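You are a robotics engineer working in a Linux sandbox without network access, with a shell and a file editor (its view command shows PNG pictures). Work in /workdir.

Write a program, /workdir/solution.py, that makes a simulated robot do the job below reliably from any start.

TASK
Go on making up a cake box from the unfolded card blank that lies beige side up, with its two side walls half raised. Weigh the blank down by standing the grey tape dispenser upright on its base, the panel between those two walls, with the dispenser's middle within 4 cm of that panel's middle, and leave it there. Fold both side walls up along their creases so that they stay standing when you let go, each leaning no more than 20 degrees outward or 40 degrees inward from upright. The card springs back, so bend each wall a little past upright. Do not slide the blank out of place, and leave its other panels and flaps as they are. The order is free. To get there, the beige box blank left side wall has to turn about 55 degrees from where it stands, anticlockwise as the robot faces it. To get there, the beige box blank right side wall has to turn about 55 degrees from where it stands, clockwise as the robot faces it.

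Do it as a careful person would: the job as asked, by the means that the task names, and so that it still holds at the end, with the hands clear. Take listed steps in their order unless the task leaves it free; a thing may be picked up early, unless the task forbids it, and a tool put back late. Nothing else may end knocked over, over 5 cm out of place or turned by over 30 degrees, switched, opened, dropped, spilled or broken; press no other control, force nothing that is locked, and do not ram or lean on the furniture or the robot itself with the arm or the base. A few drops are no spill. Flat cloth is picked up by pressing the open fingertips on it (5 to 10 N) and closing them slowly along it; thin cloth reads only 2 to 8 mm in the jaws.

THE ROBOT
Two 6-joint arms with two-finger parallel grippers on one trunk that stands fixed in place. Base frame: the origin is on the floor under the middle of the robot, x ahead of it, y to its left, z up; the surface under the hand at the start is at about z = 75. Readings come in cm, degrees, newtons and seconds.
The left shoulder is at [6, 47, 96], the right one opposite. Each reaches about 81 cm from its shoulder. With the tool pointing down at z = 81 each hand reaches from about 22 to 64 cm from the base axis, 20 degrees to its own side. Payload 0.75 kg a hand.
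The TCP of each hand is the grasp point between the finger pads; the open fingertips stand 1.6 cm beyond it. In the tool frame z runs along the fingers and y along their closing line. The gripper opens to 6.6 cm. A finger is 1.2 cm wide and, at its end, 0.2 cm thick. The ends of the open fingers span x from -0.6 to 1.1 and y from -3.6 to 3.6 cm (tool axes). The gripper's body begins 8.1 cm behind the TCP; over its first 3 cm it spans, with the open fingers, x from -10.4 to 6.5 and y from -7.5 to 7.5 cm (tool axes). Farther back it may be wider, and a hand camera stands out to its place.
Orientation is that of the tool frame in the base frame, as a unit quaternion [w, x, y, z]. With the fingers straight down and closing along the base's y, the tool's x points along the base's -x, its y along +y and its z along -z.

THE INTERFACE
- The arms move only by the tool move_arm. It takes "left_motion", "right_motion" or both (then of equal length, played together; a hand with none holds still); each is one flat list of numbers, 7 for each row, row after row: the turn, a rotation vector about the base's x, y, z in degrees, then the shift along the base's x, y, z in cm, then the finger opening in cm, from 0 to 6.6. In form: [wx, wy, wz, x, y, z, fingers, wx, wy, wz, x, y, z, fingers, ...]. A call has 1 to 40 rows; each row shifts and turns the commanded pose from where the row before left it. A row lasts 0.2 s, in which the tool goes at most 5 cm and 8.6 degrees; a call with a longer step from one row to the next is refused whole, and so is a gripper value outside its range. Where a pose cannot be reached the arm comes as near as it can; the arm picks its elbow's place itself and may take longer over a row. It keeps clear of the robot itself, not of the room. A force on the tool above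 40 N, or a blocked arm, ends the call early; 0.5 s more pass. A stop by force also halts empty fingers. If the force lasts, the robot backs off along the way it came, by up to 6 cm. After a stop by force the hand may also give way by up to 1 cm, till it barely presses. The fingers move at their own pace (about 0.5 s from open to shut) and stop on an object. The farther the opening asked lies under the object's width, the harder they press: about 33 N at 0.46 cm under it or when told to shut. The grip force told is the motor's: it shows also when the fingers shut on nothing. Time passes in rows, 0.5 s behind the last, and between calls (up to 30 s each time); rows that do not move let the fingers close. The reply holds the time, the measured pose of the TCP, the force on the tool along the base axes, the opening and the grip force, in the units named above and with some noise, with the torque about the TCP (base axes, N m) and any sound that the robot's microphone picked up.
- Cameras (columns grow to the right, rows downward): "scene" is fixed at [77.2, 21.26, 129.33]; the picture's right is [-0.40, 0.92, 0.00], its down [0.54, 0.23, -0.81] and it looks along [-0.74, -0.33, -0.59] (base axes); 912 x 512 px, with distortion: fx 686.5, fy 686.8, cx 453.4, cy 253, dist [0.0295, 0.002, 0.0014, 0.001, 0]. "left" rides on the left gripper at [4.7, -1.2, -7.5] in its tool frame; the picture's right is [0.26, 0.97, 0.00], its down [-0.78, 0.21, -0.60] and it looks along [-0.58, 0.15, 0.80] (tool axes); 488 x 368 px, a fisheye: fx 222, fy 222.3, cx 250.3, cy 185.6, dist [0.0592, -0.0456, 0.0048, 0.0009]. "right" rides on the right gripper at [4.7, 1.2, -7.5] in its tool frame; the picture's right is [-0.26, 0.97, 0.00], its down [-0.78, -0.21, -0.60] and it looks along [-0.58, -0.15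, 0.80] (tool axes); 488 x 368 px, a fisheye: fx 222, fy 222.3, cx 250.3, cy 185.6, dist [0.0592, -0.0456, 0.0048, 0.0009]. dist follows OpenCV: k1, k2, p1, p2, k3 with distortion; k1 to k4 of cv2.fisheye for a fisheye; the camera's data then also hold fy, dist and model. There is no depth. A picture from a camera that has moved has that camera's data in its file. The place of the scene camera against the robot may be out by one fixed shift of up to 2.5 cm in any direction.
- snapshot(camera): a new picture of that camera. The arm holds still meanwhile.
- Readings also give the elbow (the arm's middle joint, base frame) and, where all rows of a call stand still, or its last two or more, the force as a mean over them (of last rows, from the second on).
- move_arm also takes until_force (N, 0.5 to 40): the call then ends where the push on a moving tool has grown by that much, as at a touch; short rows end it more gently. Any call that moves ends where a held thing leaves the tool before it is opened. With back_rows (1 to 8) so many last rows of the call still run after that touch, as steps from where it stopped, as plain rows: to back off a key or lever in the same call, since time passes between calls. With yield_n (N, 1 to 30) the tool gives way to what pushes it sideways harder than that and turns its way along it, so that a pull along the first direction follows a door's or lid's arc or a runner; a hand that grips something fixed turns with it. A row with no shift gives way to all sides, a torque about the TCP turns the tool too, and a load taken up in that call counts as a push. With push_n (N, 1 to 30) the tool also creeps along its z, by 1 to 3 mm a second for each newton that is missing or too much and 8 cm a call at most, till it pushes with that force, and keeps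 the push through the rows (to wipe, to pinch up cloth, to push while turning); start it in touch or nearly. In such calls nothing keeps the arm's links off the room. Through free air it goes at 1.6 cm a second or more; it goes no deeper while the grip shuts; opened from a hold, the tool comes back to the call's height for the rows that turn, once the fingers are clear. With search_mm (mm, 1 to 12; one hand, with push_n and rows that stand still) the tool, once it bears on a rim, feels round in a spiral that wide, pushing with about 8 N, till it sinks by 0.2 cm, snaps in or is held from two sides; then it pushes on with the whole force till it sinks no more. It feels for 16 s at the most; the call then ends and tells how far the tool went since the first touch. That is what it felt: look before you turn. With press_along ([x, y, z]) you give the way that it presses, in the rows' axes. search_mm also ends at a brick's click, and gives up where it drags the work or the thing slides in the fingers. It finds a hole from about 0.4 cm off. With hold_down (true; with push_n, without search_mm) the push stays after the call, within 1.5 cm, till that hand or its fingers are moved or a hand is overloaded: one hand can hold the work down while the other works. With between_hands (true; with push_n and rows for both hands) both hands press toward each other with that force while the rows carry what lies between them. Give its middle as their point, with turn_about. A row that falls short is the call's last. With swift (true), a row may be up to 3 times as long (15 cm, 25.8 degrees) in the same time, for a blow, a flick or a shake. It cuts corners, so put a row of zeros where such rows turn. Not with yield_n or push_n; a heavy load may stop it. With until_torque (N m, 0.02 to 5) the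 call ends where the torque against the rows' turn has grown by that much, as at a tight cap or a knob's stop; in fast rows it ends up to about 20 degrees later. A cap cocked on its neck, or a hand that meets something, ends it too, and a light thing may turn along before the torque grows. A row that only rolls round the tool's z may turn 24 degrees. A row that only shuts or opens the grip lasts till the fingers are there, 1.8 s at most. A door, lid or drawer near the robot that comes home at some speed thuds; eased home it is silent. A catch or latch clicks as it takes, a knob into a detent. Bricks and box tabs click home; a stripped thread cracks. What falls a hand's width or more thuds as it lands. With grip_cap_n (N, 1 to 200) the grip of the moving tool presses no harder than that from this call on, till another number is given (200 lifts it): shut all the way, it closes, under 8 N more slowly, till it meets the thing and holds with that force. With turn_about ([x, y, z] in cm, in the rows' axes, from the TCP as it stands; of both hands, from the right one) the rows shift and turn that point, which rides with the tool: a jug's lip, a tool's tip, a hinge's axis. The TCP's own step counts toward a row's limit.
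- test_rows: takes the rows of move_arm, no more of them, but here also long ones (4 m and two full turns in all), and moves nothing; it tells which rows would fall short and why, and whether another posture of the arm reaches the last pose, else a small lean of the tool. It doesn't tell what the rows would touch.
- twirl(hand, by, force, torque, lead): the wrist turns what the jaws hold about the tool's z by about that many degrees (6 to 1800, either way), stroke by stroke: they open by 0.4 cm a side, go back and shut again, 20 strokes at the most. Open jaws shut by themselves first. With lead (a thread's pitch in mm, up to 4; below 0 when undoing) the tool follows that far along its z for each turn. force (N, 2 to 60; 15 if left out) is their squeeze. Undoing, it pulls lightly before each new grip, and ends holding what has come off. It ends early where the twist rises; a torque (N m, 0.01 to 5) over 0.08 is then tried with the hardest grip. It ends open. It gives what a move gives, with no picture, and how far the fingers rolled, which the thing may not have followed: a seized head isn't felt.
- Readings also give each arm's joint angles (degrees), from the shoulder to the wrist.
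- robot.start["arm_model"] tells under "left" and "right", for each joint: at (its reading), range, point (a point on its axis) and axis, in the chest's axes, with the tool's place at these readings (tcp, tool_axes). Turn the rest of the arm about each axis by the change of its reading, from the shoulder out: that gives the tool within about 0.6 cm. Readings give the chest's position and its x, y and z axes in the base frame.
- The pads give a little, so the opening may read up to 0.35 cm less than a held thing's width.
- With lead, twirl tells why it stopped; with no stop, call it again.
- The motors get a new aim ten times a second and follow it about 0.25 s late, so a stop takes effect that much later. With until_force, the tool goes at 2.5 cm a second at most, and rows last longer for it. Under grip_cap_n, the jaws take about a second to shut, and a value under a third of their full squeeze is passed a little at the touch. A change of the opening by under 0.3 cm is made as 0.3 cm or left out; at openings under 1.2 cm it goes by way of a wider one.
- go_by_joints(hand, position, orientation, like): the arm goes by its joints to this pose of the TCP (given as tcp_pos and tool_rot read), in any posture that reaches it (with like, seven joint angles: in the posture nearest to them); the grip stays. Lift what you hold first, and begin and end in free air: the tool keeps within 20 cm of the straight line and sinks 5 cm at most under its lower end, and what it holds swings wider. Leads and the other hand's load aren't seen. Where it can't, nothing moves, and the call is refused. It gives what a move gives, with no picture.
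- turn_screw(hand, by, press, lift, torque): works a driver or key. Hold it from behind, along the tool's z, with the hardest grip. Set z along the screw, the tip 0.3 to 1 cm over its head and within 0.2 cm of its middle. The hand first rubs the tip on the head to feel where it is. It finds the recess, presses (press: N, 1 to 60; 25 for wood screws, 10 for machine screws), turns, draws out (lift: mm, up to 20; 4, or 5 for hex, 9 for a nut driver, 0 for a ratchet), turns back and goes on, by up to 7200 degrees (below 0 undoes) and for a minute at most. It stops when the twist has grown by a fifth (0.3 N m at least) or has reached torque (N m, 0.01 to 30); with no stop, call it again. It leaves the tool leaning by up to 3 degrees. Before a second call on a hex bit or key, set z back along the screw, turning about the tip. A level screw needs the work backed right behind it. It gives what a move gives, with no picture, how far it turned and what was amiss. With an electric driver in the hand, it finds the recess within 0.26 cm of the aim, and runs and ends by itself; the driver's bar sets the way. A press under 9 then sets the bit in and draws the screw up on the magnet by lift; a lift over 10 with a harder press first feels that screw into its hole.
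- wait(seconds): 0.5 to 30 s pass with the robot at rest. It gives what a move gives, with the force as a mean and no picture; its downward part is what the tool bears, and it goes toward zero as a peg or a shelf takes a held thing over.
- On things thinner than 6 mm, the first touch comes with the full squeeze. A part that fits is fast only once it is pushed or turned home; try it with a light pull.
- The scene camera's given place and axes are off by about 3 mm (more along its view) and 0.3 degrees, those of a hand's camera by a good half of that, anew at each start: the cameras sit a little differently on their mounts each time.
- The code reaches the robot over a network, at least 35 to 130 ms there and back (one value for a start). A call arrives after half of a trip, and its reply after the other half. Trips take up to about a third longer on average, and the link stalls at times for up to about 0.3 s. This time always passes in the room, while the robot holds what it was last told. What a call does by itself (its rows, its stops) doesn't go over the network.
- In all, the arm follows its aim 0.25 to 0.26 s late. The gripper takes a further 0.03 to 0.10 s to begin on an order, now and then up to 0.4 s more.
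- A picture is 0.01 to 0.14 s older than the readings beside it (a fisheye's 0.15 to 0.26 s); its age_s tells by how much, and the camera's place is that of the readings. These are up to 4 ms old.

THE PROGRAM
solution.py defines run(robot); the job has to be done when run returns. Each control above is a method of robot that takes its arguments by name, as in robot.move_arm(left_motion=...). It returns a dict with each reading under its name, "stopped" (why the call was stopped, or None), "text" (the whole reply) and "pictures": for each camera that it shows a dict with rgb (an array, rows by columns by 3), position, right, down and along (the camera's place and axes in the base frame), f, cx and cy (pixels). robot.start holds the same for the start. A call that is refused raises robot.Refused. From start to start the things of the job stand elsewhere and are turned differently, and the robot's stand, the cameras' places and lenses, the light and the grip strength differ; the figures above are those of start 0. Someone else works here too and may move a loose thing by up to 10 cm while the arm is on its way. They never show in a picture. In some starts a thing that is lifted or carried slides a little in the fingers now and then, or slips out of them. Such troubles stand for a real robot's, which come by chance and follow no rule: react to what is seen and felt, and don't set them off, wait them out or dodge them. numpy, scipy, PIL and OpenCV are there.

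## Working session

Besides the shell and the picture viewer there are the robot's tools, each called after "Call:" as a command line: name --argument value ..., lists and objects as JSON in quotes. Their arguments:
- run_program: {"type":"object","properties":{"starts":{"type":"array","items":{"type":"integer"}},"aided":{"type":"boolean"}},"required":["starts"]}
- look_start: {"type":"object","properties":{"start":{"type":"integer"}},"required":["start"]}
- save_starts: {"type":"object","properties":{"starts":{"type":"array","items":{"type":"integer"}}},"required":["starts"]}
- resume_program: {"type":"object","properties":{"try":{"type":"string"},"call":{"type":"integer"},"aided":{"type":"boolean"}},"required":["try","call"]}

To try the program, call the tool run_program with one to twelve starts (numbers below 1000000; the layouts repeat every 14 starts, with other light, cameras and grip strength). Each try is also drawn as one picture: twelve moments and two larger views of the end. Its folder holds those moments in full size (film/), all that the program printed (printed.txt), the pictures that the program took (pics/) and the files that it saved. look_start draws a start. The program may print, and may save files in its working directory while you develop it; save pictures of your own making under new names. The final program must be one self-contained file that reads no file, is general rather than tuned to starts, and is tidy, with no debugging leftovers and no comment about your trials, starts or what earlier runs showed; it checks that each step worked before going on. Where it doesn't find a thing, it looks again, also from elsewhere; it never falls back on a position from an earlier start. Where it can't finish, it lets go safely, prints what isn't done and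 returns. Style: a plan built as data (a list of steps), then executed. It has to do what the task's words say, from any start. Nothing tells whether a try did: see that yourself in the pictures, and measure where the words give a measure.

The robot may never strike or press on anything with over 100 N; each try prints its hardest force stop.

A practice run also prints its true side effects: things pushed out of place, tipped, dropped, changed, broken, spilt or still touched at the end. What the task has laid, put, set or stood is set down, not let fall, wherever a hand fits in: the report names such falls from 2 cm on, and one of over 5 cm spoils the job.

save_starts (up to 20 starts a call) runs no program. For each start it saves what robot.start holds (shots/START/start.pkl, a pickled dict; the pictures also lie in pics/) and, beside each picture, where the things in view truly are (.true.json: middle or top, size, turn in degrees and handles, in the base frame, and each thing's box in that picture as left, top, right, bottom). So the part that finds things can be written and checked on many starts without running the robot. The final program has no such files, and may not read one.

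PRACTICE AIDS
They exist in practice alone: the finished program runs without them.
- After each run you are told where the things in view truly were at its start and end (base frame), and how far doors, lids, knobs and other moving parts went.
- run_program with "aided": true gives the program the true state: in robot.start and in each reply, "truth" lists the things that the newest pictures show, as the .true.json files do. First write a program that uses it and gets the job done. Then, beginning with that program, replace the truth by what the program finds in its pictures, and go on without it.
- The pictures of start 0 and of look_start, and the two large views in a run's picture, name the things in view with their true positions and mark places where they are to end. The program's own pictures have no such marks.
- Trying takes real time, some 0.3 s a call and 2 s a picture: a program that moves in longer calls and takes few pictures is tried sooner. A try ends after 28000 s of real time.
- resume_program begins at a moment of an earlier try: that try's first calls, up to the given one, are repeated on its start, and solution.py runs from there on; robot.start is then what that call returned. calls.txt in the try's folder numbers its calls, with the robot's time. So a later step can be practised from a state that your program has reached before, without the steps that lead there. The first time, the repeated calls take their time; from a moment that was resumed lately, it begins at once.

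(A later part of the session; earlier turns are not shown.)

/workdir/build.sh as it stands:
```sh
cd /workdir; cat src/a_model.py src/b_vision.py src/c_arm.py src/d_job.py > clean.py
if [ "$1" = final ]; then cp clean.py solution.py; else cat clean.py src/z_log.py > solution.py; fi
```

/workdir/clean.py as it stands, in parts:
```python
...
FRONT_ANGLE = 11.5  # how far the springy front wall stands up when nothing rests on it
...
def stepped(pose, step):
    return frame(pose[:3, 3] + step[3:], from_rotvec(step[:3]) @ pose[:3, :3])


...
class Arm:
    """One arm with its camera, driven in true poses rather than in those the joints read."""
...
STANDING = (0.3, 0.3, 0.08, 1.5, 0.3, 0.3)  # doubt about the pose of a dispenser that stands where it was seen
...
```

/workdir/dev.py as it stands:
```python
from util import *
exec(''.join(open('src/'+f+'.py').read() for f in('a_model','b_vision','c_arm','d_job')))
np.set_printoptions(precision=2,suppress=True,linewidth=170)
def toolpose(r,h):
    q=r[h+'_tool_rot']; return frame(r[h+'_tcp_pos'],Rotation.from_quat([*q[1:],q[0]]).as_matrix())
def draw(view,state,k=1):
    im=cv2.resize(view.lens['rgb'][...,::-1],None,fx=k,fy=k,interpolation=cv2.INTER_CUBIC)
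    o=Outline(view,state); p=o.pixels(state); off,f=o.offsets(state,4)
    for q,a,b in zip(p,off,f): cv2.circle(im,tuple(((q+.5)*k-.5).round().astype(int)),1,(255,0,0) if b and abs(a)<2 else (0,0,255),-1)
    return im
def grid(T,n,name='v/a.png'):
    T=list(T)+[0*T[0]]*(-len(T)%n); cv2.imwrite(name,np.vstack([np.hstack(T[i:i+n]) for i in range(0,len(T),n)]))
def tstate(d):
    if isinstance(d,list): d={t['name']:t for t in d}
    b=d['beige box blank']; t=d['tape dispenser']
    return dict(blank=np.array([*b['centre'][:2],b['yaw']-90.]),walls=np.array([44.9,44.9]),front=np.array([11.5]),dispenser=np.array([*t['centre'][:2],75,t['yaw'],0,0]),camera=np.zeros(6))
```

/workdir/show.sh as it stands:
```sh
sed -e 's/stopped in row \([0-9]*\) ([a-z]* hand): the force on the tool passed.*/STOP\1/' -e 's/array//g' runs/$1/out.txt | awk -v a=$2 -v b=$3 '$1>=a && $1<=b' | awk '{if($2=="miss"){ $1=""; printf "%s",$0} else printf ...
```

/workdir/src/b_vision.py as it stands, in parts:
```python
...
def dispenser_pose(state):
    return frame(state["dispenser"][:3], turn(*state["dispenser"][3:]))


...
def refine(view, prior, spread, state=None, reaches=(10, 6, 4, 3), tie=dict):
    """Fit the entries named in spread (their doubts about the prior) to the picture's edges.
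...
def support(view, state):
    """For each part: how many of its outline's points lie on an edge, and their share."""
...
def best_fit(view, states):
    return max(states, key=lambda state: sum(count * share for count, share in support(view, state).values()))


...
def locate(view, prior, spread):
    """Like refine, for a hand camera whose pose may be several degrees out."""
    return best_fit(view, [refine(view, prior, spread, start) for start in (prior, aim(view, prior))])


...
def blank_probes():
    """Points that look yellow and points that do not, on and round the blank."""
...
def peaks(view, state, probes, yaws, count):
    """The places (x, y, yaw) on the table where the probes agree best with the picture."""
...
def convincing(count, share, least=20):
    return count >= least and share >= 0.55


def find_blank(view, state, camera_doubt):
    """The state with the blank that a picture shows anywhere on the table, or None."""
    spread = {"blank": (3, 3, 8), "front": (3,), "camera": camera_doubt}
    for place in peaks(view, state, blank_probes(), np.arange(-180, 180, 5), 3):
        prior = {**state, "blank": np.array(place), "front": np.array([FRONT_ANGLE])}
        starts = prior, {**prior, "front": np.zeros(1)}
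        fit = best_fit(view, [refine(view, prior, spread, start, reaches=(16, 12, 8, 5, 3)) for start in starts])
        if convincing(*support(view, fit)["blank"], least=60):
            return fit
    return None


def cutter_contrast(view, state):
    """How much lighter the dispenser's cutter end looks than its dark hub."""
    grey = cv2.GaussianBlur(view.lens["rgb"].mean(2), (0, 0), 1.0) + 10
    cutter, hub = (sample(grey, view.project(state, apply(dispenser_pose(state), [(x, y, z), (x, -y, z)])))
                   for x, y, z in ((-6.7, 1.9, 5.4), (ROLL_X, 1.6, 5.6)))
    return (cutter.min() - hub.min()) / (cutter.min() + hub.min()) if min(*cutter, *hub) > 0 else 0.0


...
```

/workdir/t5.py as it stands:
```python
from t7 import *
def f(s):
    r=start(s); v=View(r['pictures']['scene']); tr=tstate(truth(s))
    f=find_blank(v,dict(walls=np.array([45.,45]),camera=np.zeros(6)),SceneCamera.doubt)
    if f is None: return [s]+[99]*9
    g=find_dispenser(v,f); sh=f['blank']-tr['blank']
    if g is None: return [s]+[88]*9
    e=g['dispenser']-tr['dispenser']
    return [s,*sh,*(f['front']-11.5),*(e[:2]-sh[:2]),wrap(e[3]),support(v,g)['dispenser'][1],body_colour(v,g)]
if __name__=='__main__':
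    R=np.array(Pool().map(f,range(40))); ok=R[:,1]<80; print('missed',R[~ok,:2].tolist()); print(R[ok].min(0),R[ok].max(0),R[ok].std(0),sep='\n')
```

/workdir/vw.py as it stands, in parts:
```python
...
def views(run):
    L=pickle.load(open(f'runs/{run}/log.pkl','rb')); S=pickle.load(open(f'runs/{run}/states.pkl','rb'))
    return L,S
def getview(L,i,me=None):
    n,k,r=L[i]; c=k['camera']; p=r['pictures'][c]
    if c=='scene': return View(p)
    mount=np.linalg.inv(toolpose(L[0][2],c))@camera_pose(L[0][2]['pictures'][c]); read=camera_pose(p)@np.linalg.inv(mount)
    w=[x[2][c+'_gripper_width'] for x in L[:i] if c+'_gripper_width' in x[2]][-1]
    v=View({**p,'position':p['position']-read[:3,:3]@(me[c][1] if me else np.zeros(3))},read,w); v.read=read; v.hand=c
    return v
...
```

View /workdir/v/a.png

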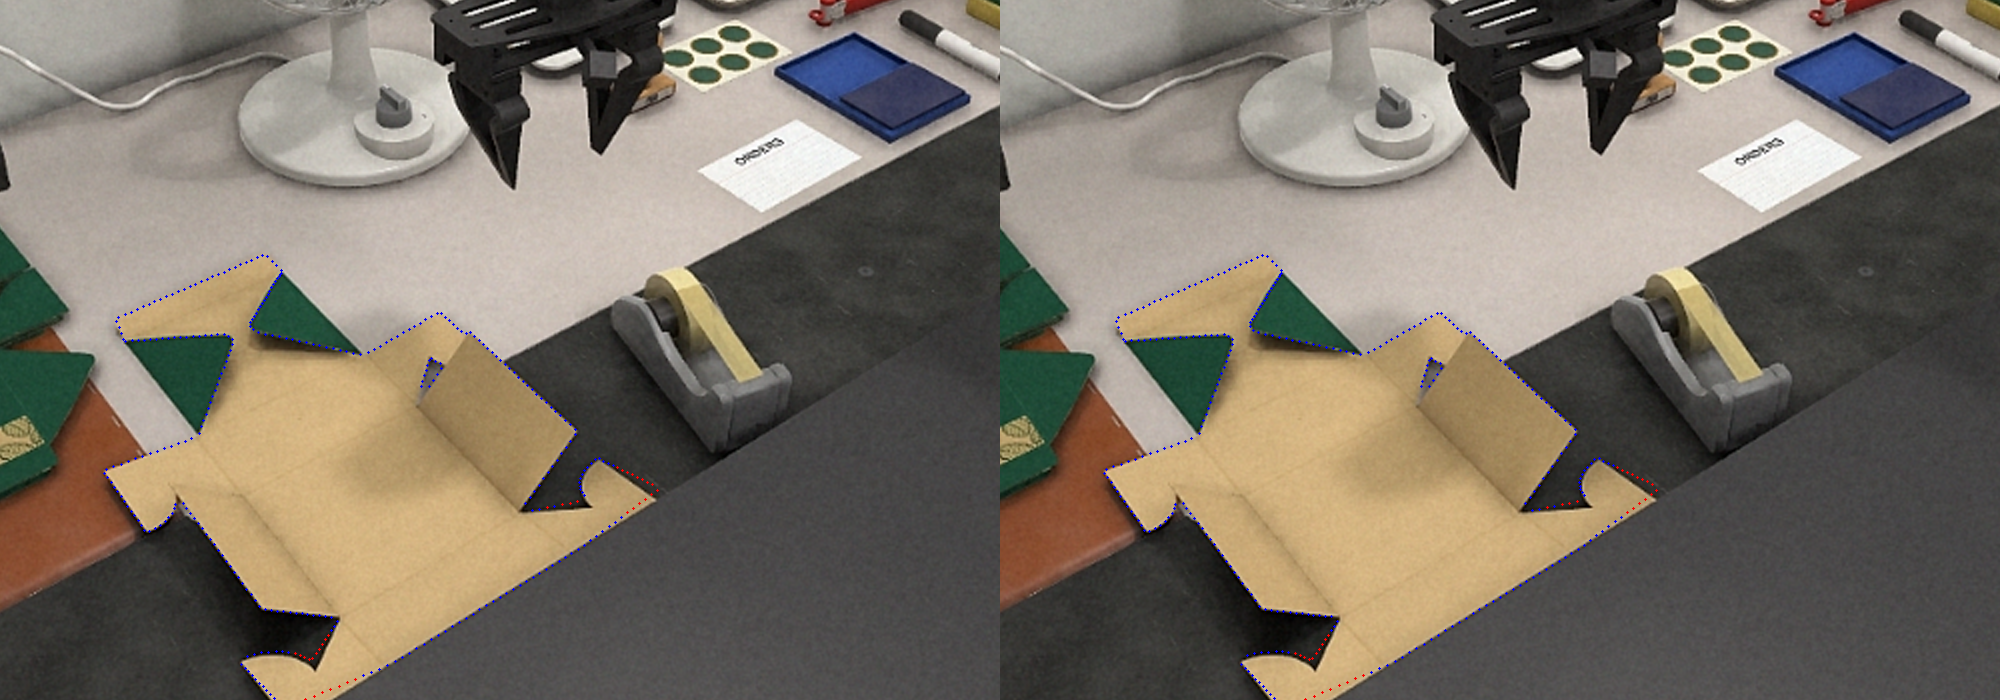

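```bash
cd /workdir && python3 - <<'E'
p='src/b_vision.py'; s=open(p).read()
a=s.index('def find_blank'); b=s.index('def cutter_contrast')
s=s[:a]+'''def find_blank(view, state, camera_doubt):
    """The state with the blank that a picture shows anywhere on the table, or None."""
    spread = {"blank": (3, 3, 8), "camera": camera_doubt}
    for place in peaks(view, state, blank_probes(), np.arange(-180, 180, 5), 3):
        priors = [{**state, "blank": np.array(place), "front": np.array([angle])} for angle in (FRONT_ANGLE, 0.0)]
        fit = best_fit(view, [refine(view, prior, spread, reaches=(16, 12, 8, 5, 3)) for prior in priors])
        if convincing(*support(view, fit)["blank"], least=60):
            return fit
    return None


'''+s[b:]
open(p,'w').write(s)
E
sh build.sh; time python3 t5.py; (python3 fake.py 3 "mover(3,-8,20)" slip stop | tail -15) & (python3 fake.py 8 "mover(-6,3,-20)" | tail >/tmp/b.txt); wait; cat /tmp/b.txt
```

```text
missed []
[ 0.   -1.71 -1.6  -0.33  0.   -0.22 -0.06 -0.59  0.68  0.  ]
[39.    1.14  1.28  0.35  0.    0.15  0.1   0.73  1.    0.03]
[11.54  0.82  0.88  0.15  0.    0.08  0.04  0.32  0.05  0.01]
  EVENT move 18
stand the dispenser on the base: the dispenser is not where it was seen
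  grip right
  released [ 39.5  -21.6   81.76 -30.     0.02  -0.02]
  EVENT slip 32
stand the dispenser on the base: the right arm was stopped: slip
  grip right
  EVENT stop 49
stand the dispenser on the base: the right arm was stopped: force
  released [  39.6    11.78   75.77 -161.94    0.15  -15.09]
  push right 45.0 113
  push left 45.0 113
Done: the dispenser stands on the base and both side walls are up.
3 91 calls [   1.5    -0.42    0.   -161.94    0.      0.  ] [96. 96.] [] 49
  EVENT move 18
stand the dispenser on the base: the dispenser is not where it was seen
  grip right
  released [ 41.28 -24.91  75.04 105.02  -0.17  -0.35]
  grip right
  released [  48.7     3.73   75.52 -168.13    0.12  -10.01]
  push right 45.0 113
  push left 45.0 113
Done: the dispenser stands on the base and both side walls are up.
8 102 calls [   1.4    -0.37    0.   -168.13    0.      0.  ] [96. 96.] [] 29
real	0m47.996s
user	1m29.695s
sys	0m3.437s
```

Call:
run_program --starts '[50,53,44,45]'

```text
start 50: the program ran to its end; ended at 123 s after 64 calls; force stops 0; side effects: none; picture: runs/014_start50/film.png
truly, at the start (base frame, cm): tape dispenser middle [42.4, -21.9, 78.6], turned 51.0 degrees; beige box blank middle [47.3, 4.1, 75.0], turned 90.0 degrees; beige box blank left side wall middle [47.3, -5.2, 77.4], turned to 44.9 degrees (shut 90.0, open 0.0); beige box blank right side wall middle [47.3, 13.4, 77.4], turned to 44.9 degrees (shut 90.0, open 0.0); beige box blank left front hook flap middle [37.4, -6.3, 76.2], turned to 6.5 degrees (shut 90.0, open 0.0); beige box blank right front hook flap middle [37.5, 14.5, 76.4], turned to 10.5 degrees (shut 90.0, open 0.0); beige box blank front wall middle [37.9, 4.1, 75.7], turned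 to 11.5 degrees (shut 90.0, open 0.0); beige box blank right back hook flap middle [57.3, 14.5, 75.6], turned to 8.6 degrees (shut 90.0, open 0.0); beige box blank left back hook flap middle [57.3, -6.3, 75.4], turned to 5.6 degrees (shut 90.0, open 0.0); beige box blank back wall middle [56.7, 4.1, 75.0], turned to -0.0 degrees (shut 90.0, open 0.0); top green box blank tuck flap middle [59.8, 31.3, 75.8], turned to -0.1 degrees (shut 90.0, open 0.0); green box blank tuck flap middle [59.5, 31.9, 75.4], turned to 0.0 degrees (shut 90.0, open 0.0); green box blank tuck flap middle [60.1, 32.6, 75.6], turned to -0.0 degrees (shut 90.0, open 0.0); green box blank tuck flap middle [60.2, 34.6, 75.2], turned to 0.0 degrees (shut 90.0, open 0.0); top green box blank left dust flap middle [67.0, 22.5, 75.8], turned to 0.0 degrees (shut 90.0, open 0.0); green box blank left dust flap middle [67.0, 22.5, 75.7], turned to 0.0 degrees (shut 90.0, open 0.0)
truly, at the end (base frame, cm): tape dispenser middle [49.2, 3.4, 78.7], turned 7.0 degrees; beige box blank middle [47.5, 4.0, 75.0], turned 91.0 degrees; beige box blank left side wall middle [47.5, -2.5, 78.4], turned to 96.9 degrees (shut 90.0, open 0.0); beige box blank right side wall middle [47.4, 10.5, 78.4], turned to 98.2 degrees (shut 90.0, open 0.0); order card middle [55.0, -40.0, 75.0], turned -88.0 degrees; ink pad middle [54.9, -55.5, 75.7], turned -90.0 degrees; beige box blank right front hook flap middle [37.5, 14.3, 76.4], turned to 10.7 degrees (shut 90.0, open 0.0); green box blank tuck flap middle [60.2, 34.6, 75.2], turned to 0.0 degrees (shut 90.0, open 0.0); green box blank tuck flap middle [59.5, 31.9, 75.4], turned to 0.0 degrees (shut 90.0, open 0.0); green box blank tuck flap middle [59.6, 32.1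, 75.3], turned to 0.0 degrees (shut 90.0, open 0.0); green box blank tuck flap middle [60.1, 32.6, 75.6], turned to -0.0 degrees (shut 90.0, open 0.0); top green box blank tuck flap middle [59.8, 31.3, 75.8], turned to -0.1 degrees (shut 90.0, open 0.0); green box blank tuck flap middle [59.8, 31.3, 75.7], turned to -0.1 degrees (shut 90.0, open 0.0); ink pad lid middle [62.1, -55.5, 75.2], turned to 180.0 degrees (shut 0.0, open 180.0); marker pen middle [58.0, -67.0, 75.9], turned -2.0 degrees; top green box blank right dust flap middle [66.7, 40.3, 75.8], turned to -0.0 degrees (shut 90.0, open 0.0)
truly, parts that move: beige box blank left side wall turns from 90 (shut) to 0 (open) degrees: 44.9 at the start, 44.6 to 113.2 on the way, 96.9 at the end; beige box blank right side wall turns from 90 (shut) to 0 (open) degrees: 44.9 at the start, 44.7 to 114.9 on the way, 98.2 at the end; beige box blank left front hook flap turns from 90 (shut) to 0 (open) degrees: 6.5 at the start, 6.5 to 6.7 on the way, 6.7 at the end; beige box blank right front hook flap turns from 90 (shut) to 0 (open) degrees: 10.5 at the start, 10.5 to 10.8 on the way, 10.7 at the end; beige box blank front wall turns from 90 (shut) to 0 (open) degrees: 11.5 at the start, 11.2 to 11.5 on the way, 11.2 at the end; beige box blank right back hook flap turns from 90 (shut) to 0 (open) degrees: 8.6 at the start, 8.6 to 8.7 on the way, 8.7 at the end; beige box blank left back hook flap turns from 90 (shut) to 0 (open) degrees: 5.6 at the start, 5.6 to 5.7 on the way, 5.7 at the end; beige box blank back wall turns from 90 (shut) to 0 (open) degrees: -0 at the start, -0 to -0 on the way, 0 at the end
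Done: the dispenser stands on the base and both side walls are up.

start 53: the program ran to its end; ended at 166 s after 78 calls; force stops 0; side effects: none; picture: runs/014_start53/film.png
truly, at the start (base frame, cm): tape dispenser middle [38.4, -17.0, 78.6], turned 136.0 degrees; beige box blank middle [40.6, 12.9, 75.0], turned 90.0 degrees; beige box blank left side wall middle [40.6, 3.6, 77.4], turned to 44.9 degrees (shut 90.0, open 0.0); beige box blank right side wall middle [40.6, 22.2, 77.4], turned to 44.9 degrees (shut 90.0, open 0.0); beige box blank left front hook flap middle [30.7, 2.5, 76.2], turned to 6.5 degrees (shut 90.0, open 0.0); beige box blank front wall middle [31.2, 12.9, 75.7], turned to 11.5 degrees (shut 90.0, open 0.0); top green box blank tuck flap middle [54.8, 36.3, 75.8], turned to -0.1 degrees (shut 90.0, open 0.0); green box blank tuck flap middle [54.5, 36.9, 75.4], turned to 0.0 degrees (shut 90.0, open 0.0); green box blank tuck flap middle [55.1, 37.6, 75.6], turned to -0.0 degrees (shut 90.0, open 0.0); green box blank tuck flap middle [55.2, 39.6, 75.2], turned to 0.0 degrees (shut 90.0, open 0.0); beige box blank right back hook flap middle [50.6, 23.3, 75.6], turned to 8.6 degrees (shut 90.0, open 0.0); beige box blank right front hook flap middle [30.8, 23.3, 76.4], turned to 10.5 degrees (shut 90.0, open 0.0); beige box blank left back hook flap middle [50.6, 2.5, 75.4], turned to 5.6 degrees (shut 90.0, open 0.0); top green box blank lid middle [61.8, 36.4, 75.8], turned to 0.0 degrees (shut 90.0, open 0.0); top green box blank right dust flap middle [61.7, 45.3, 75.8], turned to -0.0 degrees (shut 90.0, open 0.0); top green box blank left dust flap middle [62.0, 27.5, 75.8], turned to 0.0 degrees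 (shut 90.0, open 0.0)
truly, at the end (base frame, cm): tape dispenser middle [42.0, 12.3, 78.7], turned -160.0 degrees; beige box blank middle [41.0, 12.9, 75.0], turned 91.0 degrees; beige box blank left side wall middle [41.0, 6.1, 78.4], turned to 92.4 degrees (shut 90.0, open 0.0); beige box blank right side wall middle [40.9, 19.6, 78.4], turned to 94.6 degrees (shut 90.0, open 0.0); beige box blank right front hook flap middle [30.8, 23.2, 75.8], turned to 10.7 degrees (shut 90.0, open 0.0); ink pad middle [49.9, -50.5, 75.7], turned -90.0 degrees; order card middle [50.0, -35.0, 75.0], turned -88.0 degrees; green box blank tuck flap middle [54.5, 36.9, 75.4], turned to 0.0 degrees (shut 90.0, open 0.0); green box blank tuck flap middle [54.6, 37.1, 75.3], turned to 0.0 degrees (shut 90.0, open 0.0); top green box blank tuck flap middle [54.8, 36.3, 75.8], turned to -0.1 degrees (shut 90.0, open 0.0); green box blank tuck flap middle [54.8, 36.3, 75.7], turned to -0.1 degrees (shut 90.0, open 0.0); ink pad lid middle [57.1, -50.5, 75.2], turned to 180.0 degrees (shut 0.0, open 180.0); beige box blank right back hook flap middle [50.9, 23.4, 75.6], turned to 8.7 degrees (shut 90.0, open 0.0); marker pen middle [53.0, -62.0, 75.9], turned -2.0 degrees; beige box blank front wall middle [31.6, 12.8, 75.1], turned to 1.1 degrees (shut 90.0, open 0.0); top green box blank lid middle [61.8, 36.4, 75.8], turned to 0.0 degrees (shut 90.0, open 0.0)
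truly, parts that move: beige box blank left side wall turns from 90 (shut) to 0 (open) degrees: 44.9 at the start, 44.5 to 109 on the way, 92.4 at the end; beige box blank right side wall turns from 90 (shut) to 0 (open) degrees: 44.9 at the start, 44.7 to 111.4 on the way, 94.6 at the end; beige box blank left front hook flap turns from 90 (shut) to 0 (open) degrees: 6.5 at the start, 6.5 to 6.8 on the way, 6.7 at the end; beige box blank front wall turns from 90 (shut) to 0 (open) degrees: 11.5 at the start, 0.4 to 11.5 on the way, 1.1 at the end; top green box blank tuck flap turns from 90 (shut) to 0 (open) degrees: -0.1 at the start, -0.1 to -0.1 on the way, -0.1 at the end; green box blank tuck flap turns from 90 (shut) to 0 (open) degrees: 0 at the start, 0 to 0 on the way, 0 at the end; green box blank tuck flap turns from 90 (shut) to 0 (open) degrees: -0 at the start, -0 to -0 on the way, -0 at the end; green box blank tuck flap turns from 90 (shut) to 0 (open) degrees: 0 at the start, 0 to 0 on the way, 0 at the end
stand the dispenser on the base: the dispenser is not where it was seen
stand the dispenser on the base: the dispenser is not where it was seen
Done: the dispenser stands on the base and both side walls are up.

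start 44: the program ran to its end; ended at 115 s after 61 calls; force stops 0; side effects: none; picture: runs/014_start44/film.png
truly, at the start (base frame, cm): tape dispenser middle [36.4, -17.2, 78.6], turned -156.0 degrees; beige box blank middle [38.9, 9.3, 75.0], turned 90.0 degrees; beige box blank left side wall middle [38.9, 0.0, 77.4], turned to 44.9 degrees (shut 90.0, open 0.0); beige box blank right side wall middle [38.9, 18.6, 77.4], turned to 44.9 degrees (shut 90.0, open 0.0); beige box blank left front hook flap middle [29.0, -1.1, 76.2], turned to 6.5 degrees (shut 90.0, open 0.0); beige box blank left back hook flap middle [48.9, -1.1, 75.4], turned to 5.6 degrees (shut 90.0, open 0.0); beige box blank right front hook flap middle [29.1, 19.7, 76.4], turned to 10.5 degrees (shut 90.0, open 0.0); beige box blank right back hook flap middle [48.9, 19.7, 75.6], turned to 8.6 degrees (shut 90.0, open 0.0); beige box blank front wall middle [29.5, 9.3, 75.7], turned to 11.5 degrees (shut 90.0, open 0.0); order card middle [50.0, -35.0, 75.0], turned -88.0 degrees; beige box blank back wall middle [48.4, 9.3, 75.0], turned to -0.0 degrees (shut 90.0, open 0.0); beige box blank left dust flap middle [57.7, 4.6, 75.7], turned to 163.6 degrees (shut 90.0, open 0.0); beige box blank lid middle [57.7, 9.3, 75.0], turned to 0.0 degrees (shut 90.0, open 0.0); desk fan speed dial middle [71.5, -9.0, 79.7], turned to 0.0 degrees (shut 0.0, open 120.0); rubber stamp middle [65.0, -32.0, 78.9], turned -90.0 degrees; beige box blank right dust flap middle [57.7, 13.9, 75.7], turned to 163.6 degrees (shut 90.0, open 0.0)
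truly, at the end (base frame, cm): tape dispenser middle [40.4, 8.5, 78.7], turned -166.0 degrees; beige box blank middle [39.2, 9.1, 75.0], turned 91.0 degrees; beige box blank left side wall middle [39.3, 2.5, 78.4], turned to 95.6 degrees (shut 90.0, open 0.0); beige box blank right side wall middle [39.1, 16.0, 78.4], turned to 91.0 degrees (shut 90.0, open 0.0); ink pad middle [49.9, -50.5, 75.7], turned -90.0 degrees; beige box blank right front hook flap middle [29.1, 19.4, 75.9], turned to 10.7 degrees (shut 90.0, open 0.0); order card middle [50.0, -35.0, 75.0], turned -88.0 degrees; green box blank tuck flap middle [54.5, 36.9, 75.4], turned to 0.0 degrees (shut 90.0, open 0.0); green box blank tuck flap middle [54.6, 37.1, 75.3], turned to 0.0 degrees (shut 90.0, open 0.0); top green box blank tuck flap middle [54.8, 36.3, 75.8], turned to -0.1 degrees (shut 90.0, open 0.0); green box blank tuck flap middle [54.8, 36.3, 75.7], turned to -0.1 degrees (shut 90.0, open 0.0); green box blank tuck flap middle [55.1, 37.6, 75.5], turned to -0.0 degrees (shut 90.0, open 0.0); ink pad lid middle [57.1, -50.5, 75.2], turned to 180.0 degrees (shut 0.0, open 180.0); marker pen middle [53.0, -62.0, 75.9], turned -2.0 degrees; beige box blank right back hook flap middle [49.1, 19.7, 75.6], turned to 8.7 degrees (shut 90.0, open 0.0); top green box blank lid middle [61.8, 36.4, 75.8], turned to 0.0 degrees (shut 90.0, open 0.0)
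truly, parts that move: beige box blank left side wall turns from 90 (shut) to 0 (open) degrees: 44.9 at the start, 44.5 to 112.3 on the way, 95.6 at the end; beige box blank right side wall turns from 90 (shut) to 0 (open) degrees: 44.9 at the start, 44.7 to 107.3 on the way, 91 at the end; beige box blank left front hook flap turns from 90 (shut) to 0 (open) degrees: 6.5 at the start, 6.5 to 6.9 on the way, 6.7 at the end; beige box blank left back hook flap turns from 90 (shut) to 0 (open) degrees: 5.6 at the start, 5.6 to 5.7 on the way, 5.7 at the end; beige box blank right front hook flap turns from 90 (shut) to 0 (open) degrees: 10.5 at the start, 10.5 to 10.9 on the way, 10.7 at the end; beige box blank right back hook flap turns from 90 (shut) to 0 (open) degrees: 8.6 at the start, 8.6 to 8.7 on the way, 8.7 at the end; beige box blank front wall turns from 90 (shut) to 0 (open) degrees: 11.5 at the start, 3.5 to 11.5 on the way, 3.7 at the end; beige box blank back wall turns from 90 (shut) to 0 (open) degrees: -0 at the start, -0 to -0 on the way, 0 at the end
Done: the dispenser stands on the base and both side walls are up.

start 45: the program ran to its end; ended at 122 s after 62 calls; force stops 0; side effects: none; picture: runs/014_start45/film.png
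truly, at the start (base frame, cm): tape dispenser middle [36.5, -13.6, 78.6], turned -50.0 degrees; beige box blank middle [38.1, 12.2, 75.0], turned 90.0 degrees; beige box blank left side wall middle [38.1, 2.9, 77.4], turned to 44.9 degrees (shut 90.0, open 0.0); beige box blank right side wall middle [38.1, 21.5, 77.4], turned to 44.9 degrees (shut 90.0, open 0.0); beige box blank right back hook flap middle [48.1, 22.6, 75.6], turned to 8.6 degrees (shut 90.0, open 0.0); beige box blank left front hook flap middle [28.2, 1.8, 76.2], turned to 6.5 degrees (shut 90.0, open 0.0); top green box blank tuck flap middle [54.8, 41.3, 75.8], turned to -0.1 degrees (shut 90.0, open 0.0); green box blank tuck flap middle [54.5, 41.9, 75.4], turned to 0.0 degrees (shut 90.0, open 0.0); beige box blank right front hook flap middle [28.3, 22.6, 76.4], turned to 10.5 degrees (shut 90.0, open 0.0); beige box blank left back hook flap middle [48.1, 1.8, 75.4], turned to 5.6 degrees (shut 90.0, open 0.0); top green box blank left dust flap middle [62.0, 32.5, 75.8], turned to 0.0 degrees (shut 90.0, open 0.0); beige box blank right dust flap middle [56.9, 16.9, 75.7], turned to 163.6 degrees (shut 90.0, open 0.0); beige box blank back wall middle [47.6, 12.2, 75.0], turned to -0.0 degrees (shut 90.0, open 0.0); top green box blank lid middle [61.8, 41.4, 75.8], turned to 0.0 degrees (shut 90.0, open 0.0); beige box blank front wall middle [28.7, 12.2, 75.7], turned to 11.5 degrees (shut 90.0, open 0.0); beige box blank lid middle [56.9, 12.2, 75.0], turned to -0.0 degrees (shut 90.0, open 0.0)
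truly, at the end (base frame, cm): tape dispenser middle [40.3, 11.3, 78.7], turned -161.0 degrees; beige box blank middle [38.3, 11.8, 75.0], turned 91.0 degrees; beige box blank left side wall middle [38.5, 5.2, 78.4], turned to 95.1 degrees (shut 90.0, open 0.0); beige box blank right side wall middle [38.2, 18.6, 78.4], turned to 93.1 degrees (shut 90.0, open 0.0); beige box blank right front hook flap middle [28.2, 22.0, 76.4], turned to 10.6 degrees (shut 90.0, open 0.0); ink pad middle [49.9, -45.5, 75.7], turned -90.0 degrees; green box blank tuck flap middle [54.5, 41.9, 75.4], turned to 0.0 degrees (shut 90.0, open 0.0); top green box blank tuck flap middle [54.8, 41.3, 75.8], turned to -0.1 degrees (shut 90.0, open 0.0); green box blank tuck flap middle [54.6, 42.1, 75.3], turned to 0.0 degrees (shut 90.0, open 0.0); green box blank tuck flap middle [54.8, 41.3, 75.7], turned to -0.1 degrees (shut 90.0, open 0.0); order card middle [50.0, -30.0, 75.0], turned -88.0 degrees; marker pen middle [53.0, -57.0, 75.9], turned -2.0 degrees; beige box blank right back hook flap middle [48.1, 22.5, 75.6], turned to 8.7 degrees (shut 90.0, open 0.0); ink pad lid middle [57.1, -45.5, 75.2], turned to 180.0 degrees (shut 0.0, open 180.0); beige box blank front wall middle [29.0, 11.6, 75.7], turned to 11.2 degrees (shut 90.0, open 0.0); sponge middle [53.0, -67.0, 76.6]
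truly, parts that move: beige box blank left side wall turns from 90 (shut) to 0 (open) degrees: 44.9 at the start, 44.5 to 112 on the way, 95.1 at the end; beige box blank right side wall turns from 90 (shut) to 0 (open) degrees: 44.9 at the start, 44.7 to 109.8 on the way, 93.1 at the end; beige box blank right back hook flap turns from 90 (shut) to 0 (open) degrees: 8.6 at the start, 8.6 to 8.7 on the way, 8.7 at the end; beige box blank left front hook flap turns from 90 (shut) to 0 (open) degrees: 6.5 at the start, 6.5 to 6.7 on the way, 6.7 at the end; top green box blank tuck flap turns from 90 (shut) to 0 (open) degrees: -0.1 at the start, -0.1 to -0.1 on the way, -0.1 at the end; green box blank tuck flap turns from 90 (shut) to 0 (open) degrees: 0 at the start, 0 to 0 on the way, 0 at the end; beige box blank right front hook flap turns from 90 (shut) to 0 (open) degrees: 10.5 at the start, 10.5 to 10.7 on the way, 10.6 at the end; beige box blank left back hook flap turns from 90 (shut) to 0 (open) degrees: 5.6 at the start, 5.6 to 5.7 on the way, 5.7 at the end
Done: the dispenser stands on the base and both side walls are up.
```

```bash
cd /workdir && sh show.sh 014_start53 0 62
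```

```text
1 survey {'walls': ([45., 45.]), 'blank': ([40.33, 14.19, -0.13]), 'front': ([11.5]), 'dispenser': ([ 38.04, -15.68, 75. , 136.15, -0.04, -0. ])}
2 mv r 6.5 [27.88, -43.84, 97.76] F10 0.0 w 6.59 miss [ 0.96 0.85 -0.2 -0.12 0.16 0.76] span 31.2
3 mv l 11.7 [40.32, 29.17, 89.32] F17 -0.8 w 6.59 miss [-0.5 1.63 0.12 -0.05 0.08 -0.18] span 39.5
5 cal ('left',) [-0.38 0.01 0.67] [-1.86 -3.88 -0.65 -0.03 0.08 0.26] [40.62 13.51 -0.13]
6 mv l 16.5 [27.99, 43.88, 97.25] F13 0.5 w 6.59 miss [-0.01 -1.41 -0.2 -0.04 -0.04 0.51] span 31.4
7 mv r 21.7 [40.52, -1.63, 88.05] F4 3.9 w 6.59 miss [-1.76 1.64 0.59 -0.06 -0.24 -1.45] span 50.6
9 cal ('right',) [-0.28 -0. 0.19] [-2.5 -0.74 -0.91 -0.2 0.56 -0.57] [40.82 12.96 -0.1 ]
9 pick_up right [-0. 33.] -> [ 1.5 -0.8 0.75 -162. 0. -15. ]
10 mv r 35.2 [37.55, -16.4, 87.94] F6 4.9 w 6.59 miss [-0.13 -2.84 0.31 -0.12 0.03 0.77] span 44.6
11 look r [-0.91 -4.16 0.33 0.31 0.76 0.07] [(0, 0.0), (0, 0.0), (0, 0.0), (52, 0.96)] rel [ 1.24 -0.62 13.03] fr [12.35]
12 mv r 37.3 [37.1, -16.68, 84.07] F12 3.5 w 6.59 miss [ 0.25 -0.18 -0.17 0.13 0.03 0.05] span 45.2
13 look r [ 0.68 -4.51 -0.06 0.32 0.63 0.2 ] [(0, 0.0), (0, 0.0), (0, 0.0), (60, 0.95)] rel [1.26 0.04 9.31] fr [12.35]
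14 mv r 38.9 [36.8, -16.54, 81.77] F13 4.3 w 6.59 miss [-0.19 -0.02 -0.03 -0.16 -0.01 -0.11] span 45.4
16 mv r 41.2 [36.89, -16.27, 88.79] F9 -9.2 w 6.59 miss [ 0.01 0.18 -0.3 0.07 0.32 -0.01] span 46.7
17 survey {'walls': ([45., 45.]), 'blank': ([40.71, 13.04, -0.04]), 'front': ([11.5]), 'dispenser': ([ 38.43, -16.8 , 75. , 136.65, -0. , 0. ])}
17 cal ('left',) [-0.38 0.01 0.67] [-1.86 -3.88 -0.65 -0.03 0.08 0.26] [40.71 13.04 -0.04]
17 cal ('right',) [-0.28 -0. 0.19] [ 0.68 -4.51 -0.06 0.32 0.63 0.2 ] [40.71 13.04 -0.04]
17 pick_up right [-0. 33.] -> [ 1.5 -0.8 0.75 -162. 0. -15. ]
18 mv r 51.2 [36.91, -16.62, 86.21] F6 5.1 w 6.59 miss [-0.3 0.12 0.23 -0.11 -0.23 -0.19] span 45.8
19 look r [ 0.37 -4.3 0.39 0.42 0.72 0.28] [(0, 0.0), (0, 0.0), (0, 0.0), (52, 1.0)] rel [ 1.37 0.11 11.49] fr [11.5]
20 mv r 52.8 [36.97, -16.62, 83.84] F6 5.2 w 6.59 miss [-0.27 -0.02 -0. 0.08 -0.1 0.02] span 45.5
21 look r [ 0.67 -4.6 0.67 0.4 0.76 0.27] [(0, 0.0), (0, 0.0), (0, 0.0), (60, 0.95)] rel [1.41 0.01 9.1 ] fr [11.5]
22 mv r 54.4 [36.81, -16.52, 81.89] F4 3.9 w 6.59 miss [ 0.37 -0.13 -0.09 -0.09 0.05 0.06] span 45.3
24 mv r 57.0 [37.01, -16.24, 88.76] F8 -7.8 w 6.59 miss [ 0.04 -0.08 -0.53 0.16 0.33 0.03] span 46.7
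25 survey {'walls': ([45., 45.]), 'blank': ([40.7 , 13.12, -0.04]), 'front': ([11.5]), 'dispenser': ([ 38.46, -16.72, 74.99, 136.58, -0.01, -0. ])}
25 cal ('left',) [-0.38 0.01 0.67] [-1.86 -3.88 -0.65 -0.03 0.08 0.26] [40.7 13.12 -0.04]
25 cal ('right',) [-0.28 -0. 0.19] [ 0.67 -4.6 0.67 0.4 0.76 0.27] [40.7 13.12 -0.04]
25 pick_up right [-0. 33.] -> [ 1.5 -0.8 0.75 -162. 0. -15. ]
26 mv r 67.4 [36.97, -16.61, 86.39] F6 5.8 w 6.59 miss [ 0.01 -0.06 0.26 0. -0.16 0.06] span 45.9
27 look r [ 1.26 -5.51 0.26 0.26 0.86 0.35] [(0, 0.0), (0, 0.0), (0, 0.0), (51, 1.0)] rel [ 1.6 0.19 11.75] fr [11.5]
28 mv r 69.5 [36.99, -16.77, 83.51] F9 4.5 w 6.59 miss [-0.54 0.11 -0.14 -0.17 -0.18 -0.23] span 45.8
29 look r [ 0.58 -4.75 0.68 0.45 0.79 0.17] [(0, 0.0), (0, 0.0), (0, 0.0), (57, 0.92)] rel [1.21 0.14 8.71] fr [11.5]
30 mv r 71.1 [36.96, -16.36, 81.97] F5 5.0 w 6.59 miss [0.11 0.19 0.12 0.05 0.14 0.04] span 45.6
31 look r [ 0.34 -5.77 1.37 0.42 0.89 0.24] [(0, 0.0), (0, 0.0), (0, 0.0), (39, 0.56)] rel [ 1.63 -0.22 7.23] fr [11.5]
32 mv r 72.5 [36.98, -16.51, 81.86] F3 2.7 w 6.59 miss [ 0.3 -0.6 -0.07 0.04 0.11 0.01] span 45.6
33 look r [ 0.24 -6.58 1.64 0.43 0.9 0.21] [(0, 0.0), (0, 0.0), (0, 0.0), (39, 0.56)] rel [ 1.53 -0.1 7.12] fr [11.5]
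34 mv r 74.6 [36.84, -16.68, 79.25] F11 5.1 w 6.59 miss [ 0.02 0.11 -0.17 -0.1 -0.04 0.07] span 45.7
35 mv r 76.0 [36.96, -16.69, 77.4] F10 4.3 w 6.59 miss [ 0.17 0.2 -0.1 0.02 -0.05 0.02] span 45.7
36 mv r 77.8 [37.03, -16.68, 77.37] F7 6.4 w 5.82 
37 mv r 79.8 [36.6, -17.0, 78.84] F21 -15.8 w 5.81 miss [-0.54 0.82 -0.63 -0.44 -0.31 -1.07] span 45.6
38 mv r 81.2 [37.13, -16.51, 79.96] F16 -15.7 w 5.81 miss [0.27 0.33 0.23 0.09 0.18 0.05] span 45.9
39 mv r 82.8 [37.13, -16.46, 84.33] F15 -15.2 w 5.81 miss [ 0.08 0.16 -0.02 0.01 0.04 0.17] span 46.3
40 mv r 85.3 [37.97, -9.82, 84.2] F15 -2.4 w 5.81 miss [ 0.26 -0.53 -0.15 -0.02 -0.03 -0.13] span 48.3
41 mv r 87.3 [38.99, -3.14, 84.09] F19 -3.4 w 5.81 miss [-0.29 0.29 -0.09 0.13 -0.05 -0.4 ] span 51.0
42 mv r 89.3 [39.54, 3.6, 84.08] F21 -1.8 w 5.81 miss [ 0.05 0.4 -0.1 -0.19 -0.01 -0.58] span 53.6
43 mv r 91.3 [40.87, 10.27, 84.41] F31 -4.3 w 5.78 miss [-0.06 0.17 0.21 0.27 -0.05 -0.42] span 57.5
44 hold [-0.33 -2.67 -1.06 0.49 0.95 -0.14] [ 42.54 12.22 81.91 -165.06 -2.08 -15.74] tcp in disp [ 1.47 -0. 2.41] [-0.51 0. -0.86]
45 mv r 93.7 [40.26, 9.94, 81.14] F1 0.7 w 5.78 miss [-0.44 0.36 -0.22 -0.24 -0.38 -0.07] span 56.4
46 hold [ 0.23 -1.73 -0.73 -0.27 0.85 -0.16] [ 41.2 11.87 78.67 -161.64 -1.76 -15.48] tcp in disp [ 1.5 -0. 2.35] [-0.52 0. -0.85]
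47 mv r 96.0 [41.05, 10.33, 79.05] F25 0.5 w 5.78 miss [-0.13 -0.03 0.41 -0.18 -0.09 -0.12] span 56.8
48 mv r 96.8 [41.12, 10.4, 78.95] F25 1.4 w 5.78 
49 mv r 97.6 [41.2, 10.52, 78.91] F25 2.8 w 5.78 
49 touch [ 42.18 12.43 76.5 -161.49 0.52 -15.07]
50 mv r 100.1 [41.15, 10.55, 78.9] F14 0.0 w 6.59 
51 mv r 103.5 [41.53, 10.84, 82.8] F9 -8.5 w 6.59 miss [ 0.04 -0.54 -0.33 0.38 0.29 0.4 ] span 57.3
52 mv r 106.3 [38.18, 4.42, 89.84] F21 -2.0 w 6.59 miss [ 0.47 -0.59 0.27 0.15 0.32 0.68] span 50.8
53 look r [-0.08 -1.66 -1.28 -0.6 1.42 -0.02] [(139, 0.98), (26, 1.0), (38, 1.0), (83, 0.87)] rel [ 6.19 4.95 14.85] fr [3.99]
54 mv r 112.7 [41.31, -3.29, 89.81] F16 0.3 w 6.59 miss [ 0.14 2.11 -0.26 0.02 -0.08 0.29] span 52.9
55 look r [-2.99 -1.26 -2.27 -0.68 0.95 -0.45] [(130, 0.97), (23, 1.0), (37, 0.95), (56, 0.86)] rel [ 6.04 13.71 14.39] fr [3.85]
55 wall ('right',) 45.0
55 push_wall ('right', np.float64(45.0), 113.0)
56 mv r 115.5 [41.21, -4.3, 84.29] F12 -1.2 w 6.59 miss [ 0.37 -1.03 0.59 -0.16 0.05 0.68] span 47.1
57 look r [-2.7 -0.03 -0.65 -1.17 1. -0.62] [(120, 0.97), (6, 0.86), (30, 0.91), (23, 0.82)] rel [ 6.82 14.49 8.66] fr [2.19]
58 mv r 118.3 [41.42, -4.38, 78.65] F6 4.7 w 6.59 miss [-0.41 0.34 -0.17 -0.44 -0.27 -0.71] span 46.9
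59 mv r 123.9 [42.08, 3.11, 81.3] F16 4.5 w 6.59 miss [-0.23 -0.02 0.08 0.21 -0.01 -0.3 ] span 51.5
60 mv r 125.9 [42.0, 5.8, 81.29] F20 8.1 w 6.59 miss [ 0. 0.1 0.14 0.13 -0.06 0.11] span 52.5
61 mv r 128.9 [41.74, -2.76, 82.75] F20 -8.3 w 6.59 miss [ 0.25 0.38 -0.32 -0.12 0.15 -0.04] span 48.1
62 mv r 130.9 [41.98, -2.63, 89.73] F8 -8.3 w 6.59 miss [ 0.02 -0.42 0.3 0.24 0.13 0.11] span 49.2
```

View /workdir/runs/014_start53/film.png

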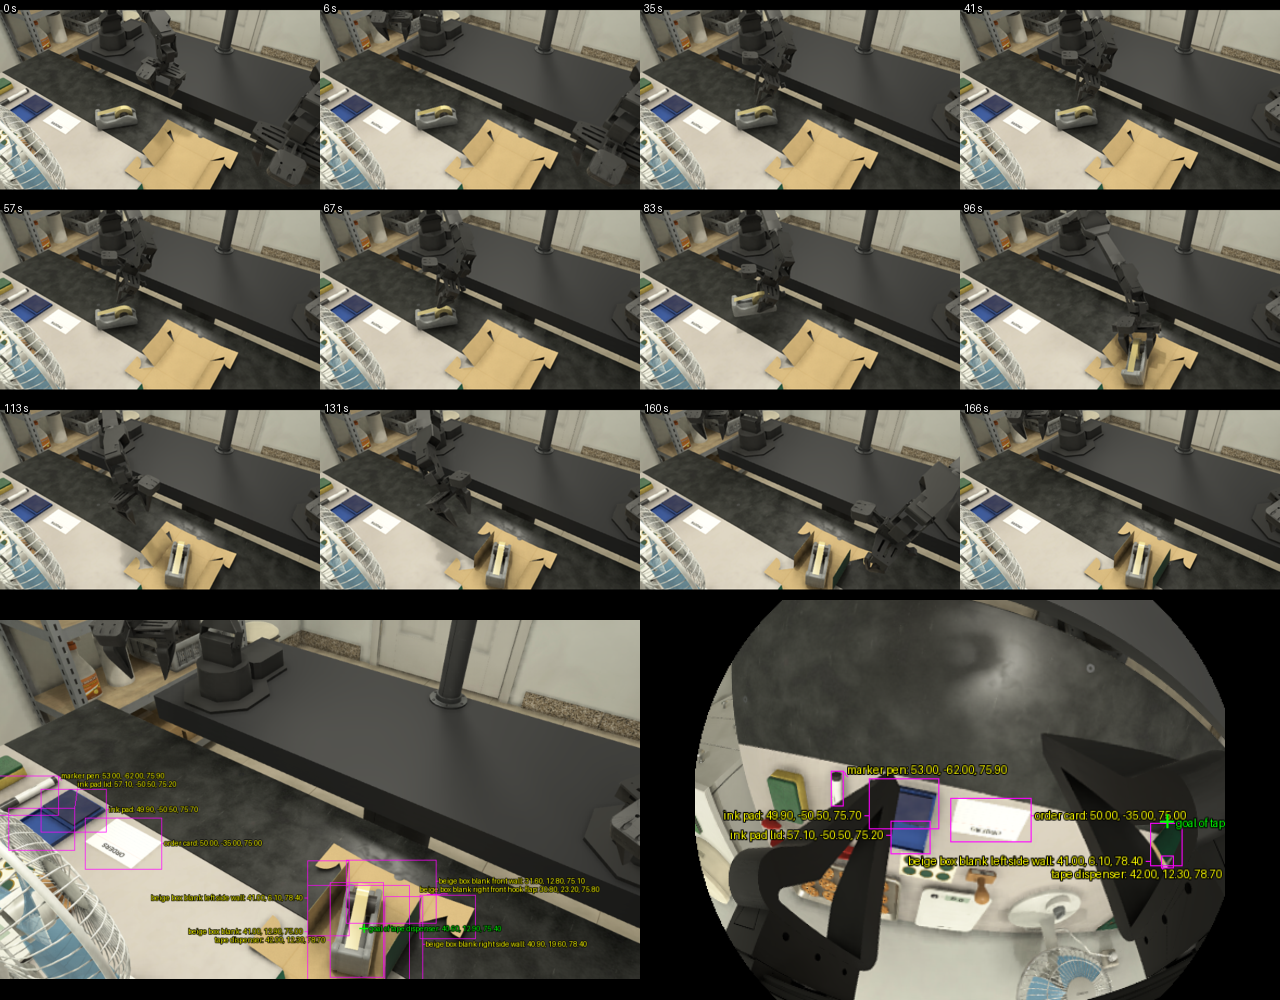

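```bash
cd /workdir && cat vw.py; python3 vw.py 014_start53 13 15 31 44
```

```text
from dev import *
import sys
def views(run):
    L=pickle.load(open(f'runs/{run}/log.pkl','rb')); S=pickle.load(open(f'runs/{run}/states.pkl','rb'))
    return L,S
def getview(L,i,me=None):
    n,k,r=L[i]; c=k['camera']; p=r['pictures'][c]
    if c=='scene': return View(p)
    mount=np.linalg.inv(toolpose(L[0][2],c))@camera_pose(L[0][2]['pictures'][c]); read=camera_pose(p)@np.linalg.inv(mount)
    w=[x[2][c+'_gripper_width'] for x in L[:i] if c+'_gripper_width' in x[2]][-1]
    v=View({**p,'position':p['position']-read[:3,:3]@(me[c][1] if me else np.zeros(3))},read,w); v.read=read; v.hand=c
    return v
if __name__=='__main__':
    L,S=views(sys.argv[1]); T=[]
    for i in map(int,sys.argv[2:]):
        c=L[i][1]['camera']; im=cv2.resize(L[i][2]['pictures'][c]['rgb'][...,::-1],(488,368)); cv2.putText(im,str(i),(5,20),0,.7,(0,255,255),2); T.append(im)
    grid(T,min(3,len(T)))
```

View /workdir/v/a.png

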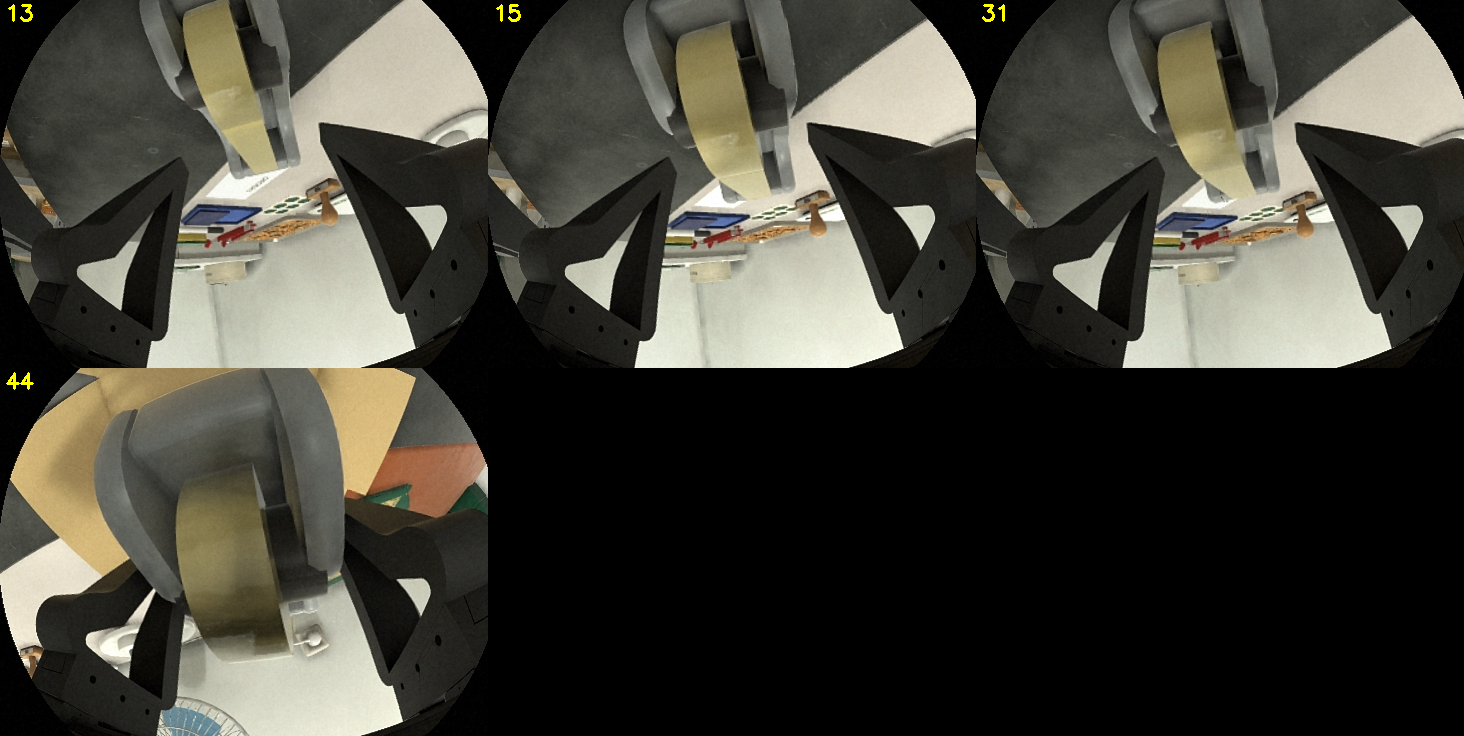

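```bash
cd /workdir && cat > t30.py <<'E'
from vw import *
L,S=views(sys.argv[1]); T=[]
for i in map(int,sys.argv[2:]):
    pre=[p for n,k,p in S if n==i and k=='look'][0]; st,arms,ih,se=pre
    v=getview(L,i,arms); prior={**st,'camera':arms[v.hand][0]}
    fit=locate(v,prior,{"camera": Arm.doubt, "dispenser": STANDING, "front": (2,)}); print(i,prior['camera'],fit['camera'],support(v,fit)['dispenser'],support(v,prior)['dispenser'],(np.linalg.inv(dispenser_pose(fit))@stepped(v.read,fit['camera']))[:3,3])
    T+=[draw(v,prior,3)[0:700,400:1000],draw(v,fit,3)[0:700,400:1000],cv2.resize(np.repeat((v.yellow*255).astype(np.uint8)[...,None],3,2),None,fx=3,fy=3)[0:700,400:1000]]
grid(T,3)
E
python3 t30.py 014_start53 13 15
```

```text
13 [-0.91 -4.16  0.33  0.31  0.76  0.07] [ 0.68 -4.51 -0.06  0.32  0.63  0.2 ] (60, np.float64(0.9523809523809523)) (48, np.float64(0.7384615384615385)) [1.26 0.04 9.31]
15 [ 0.68 -4.51 -0.06  0.32  0.63  0.2 ] [ 0.51 -4.47  0.98  0.37  0.75  0.24] (37, np.float64(0.5285714285714286)) (25, np.float64(0.35714285714285715)) [ 1.62 -0.02  7.06]
```

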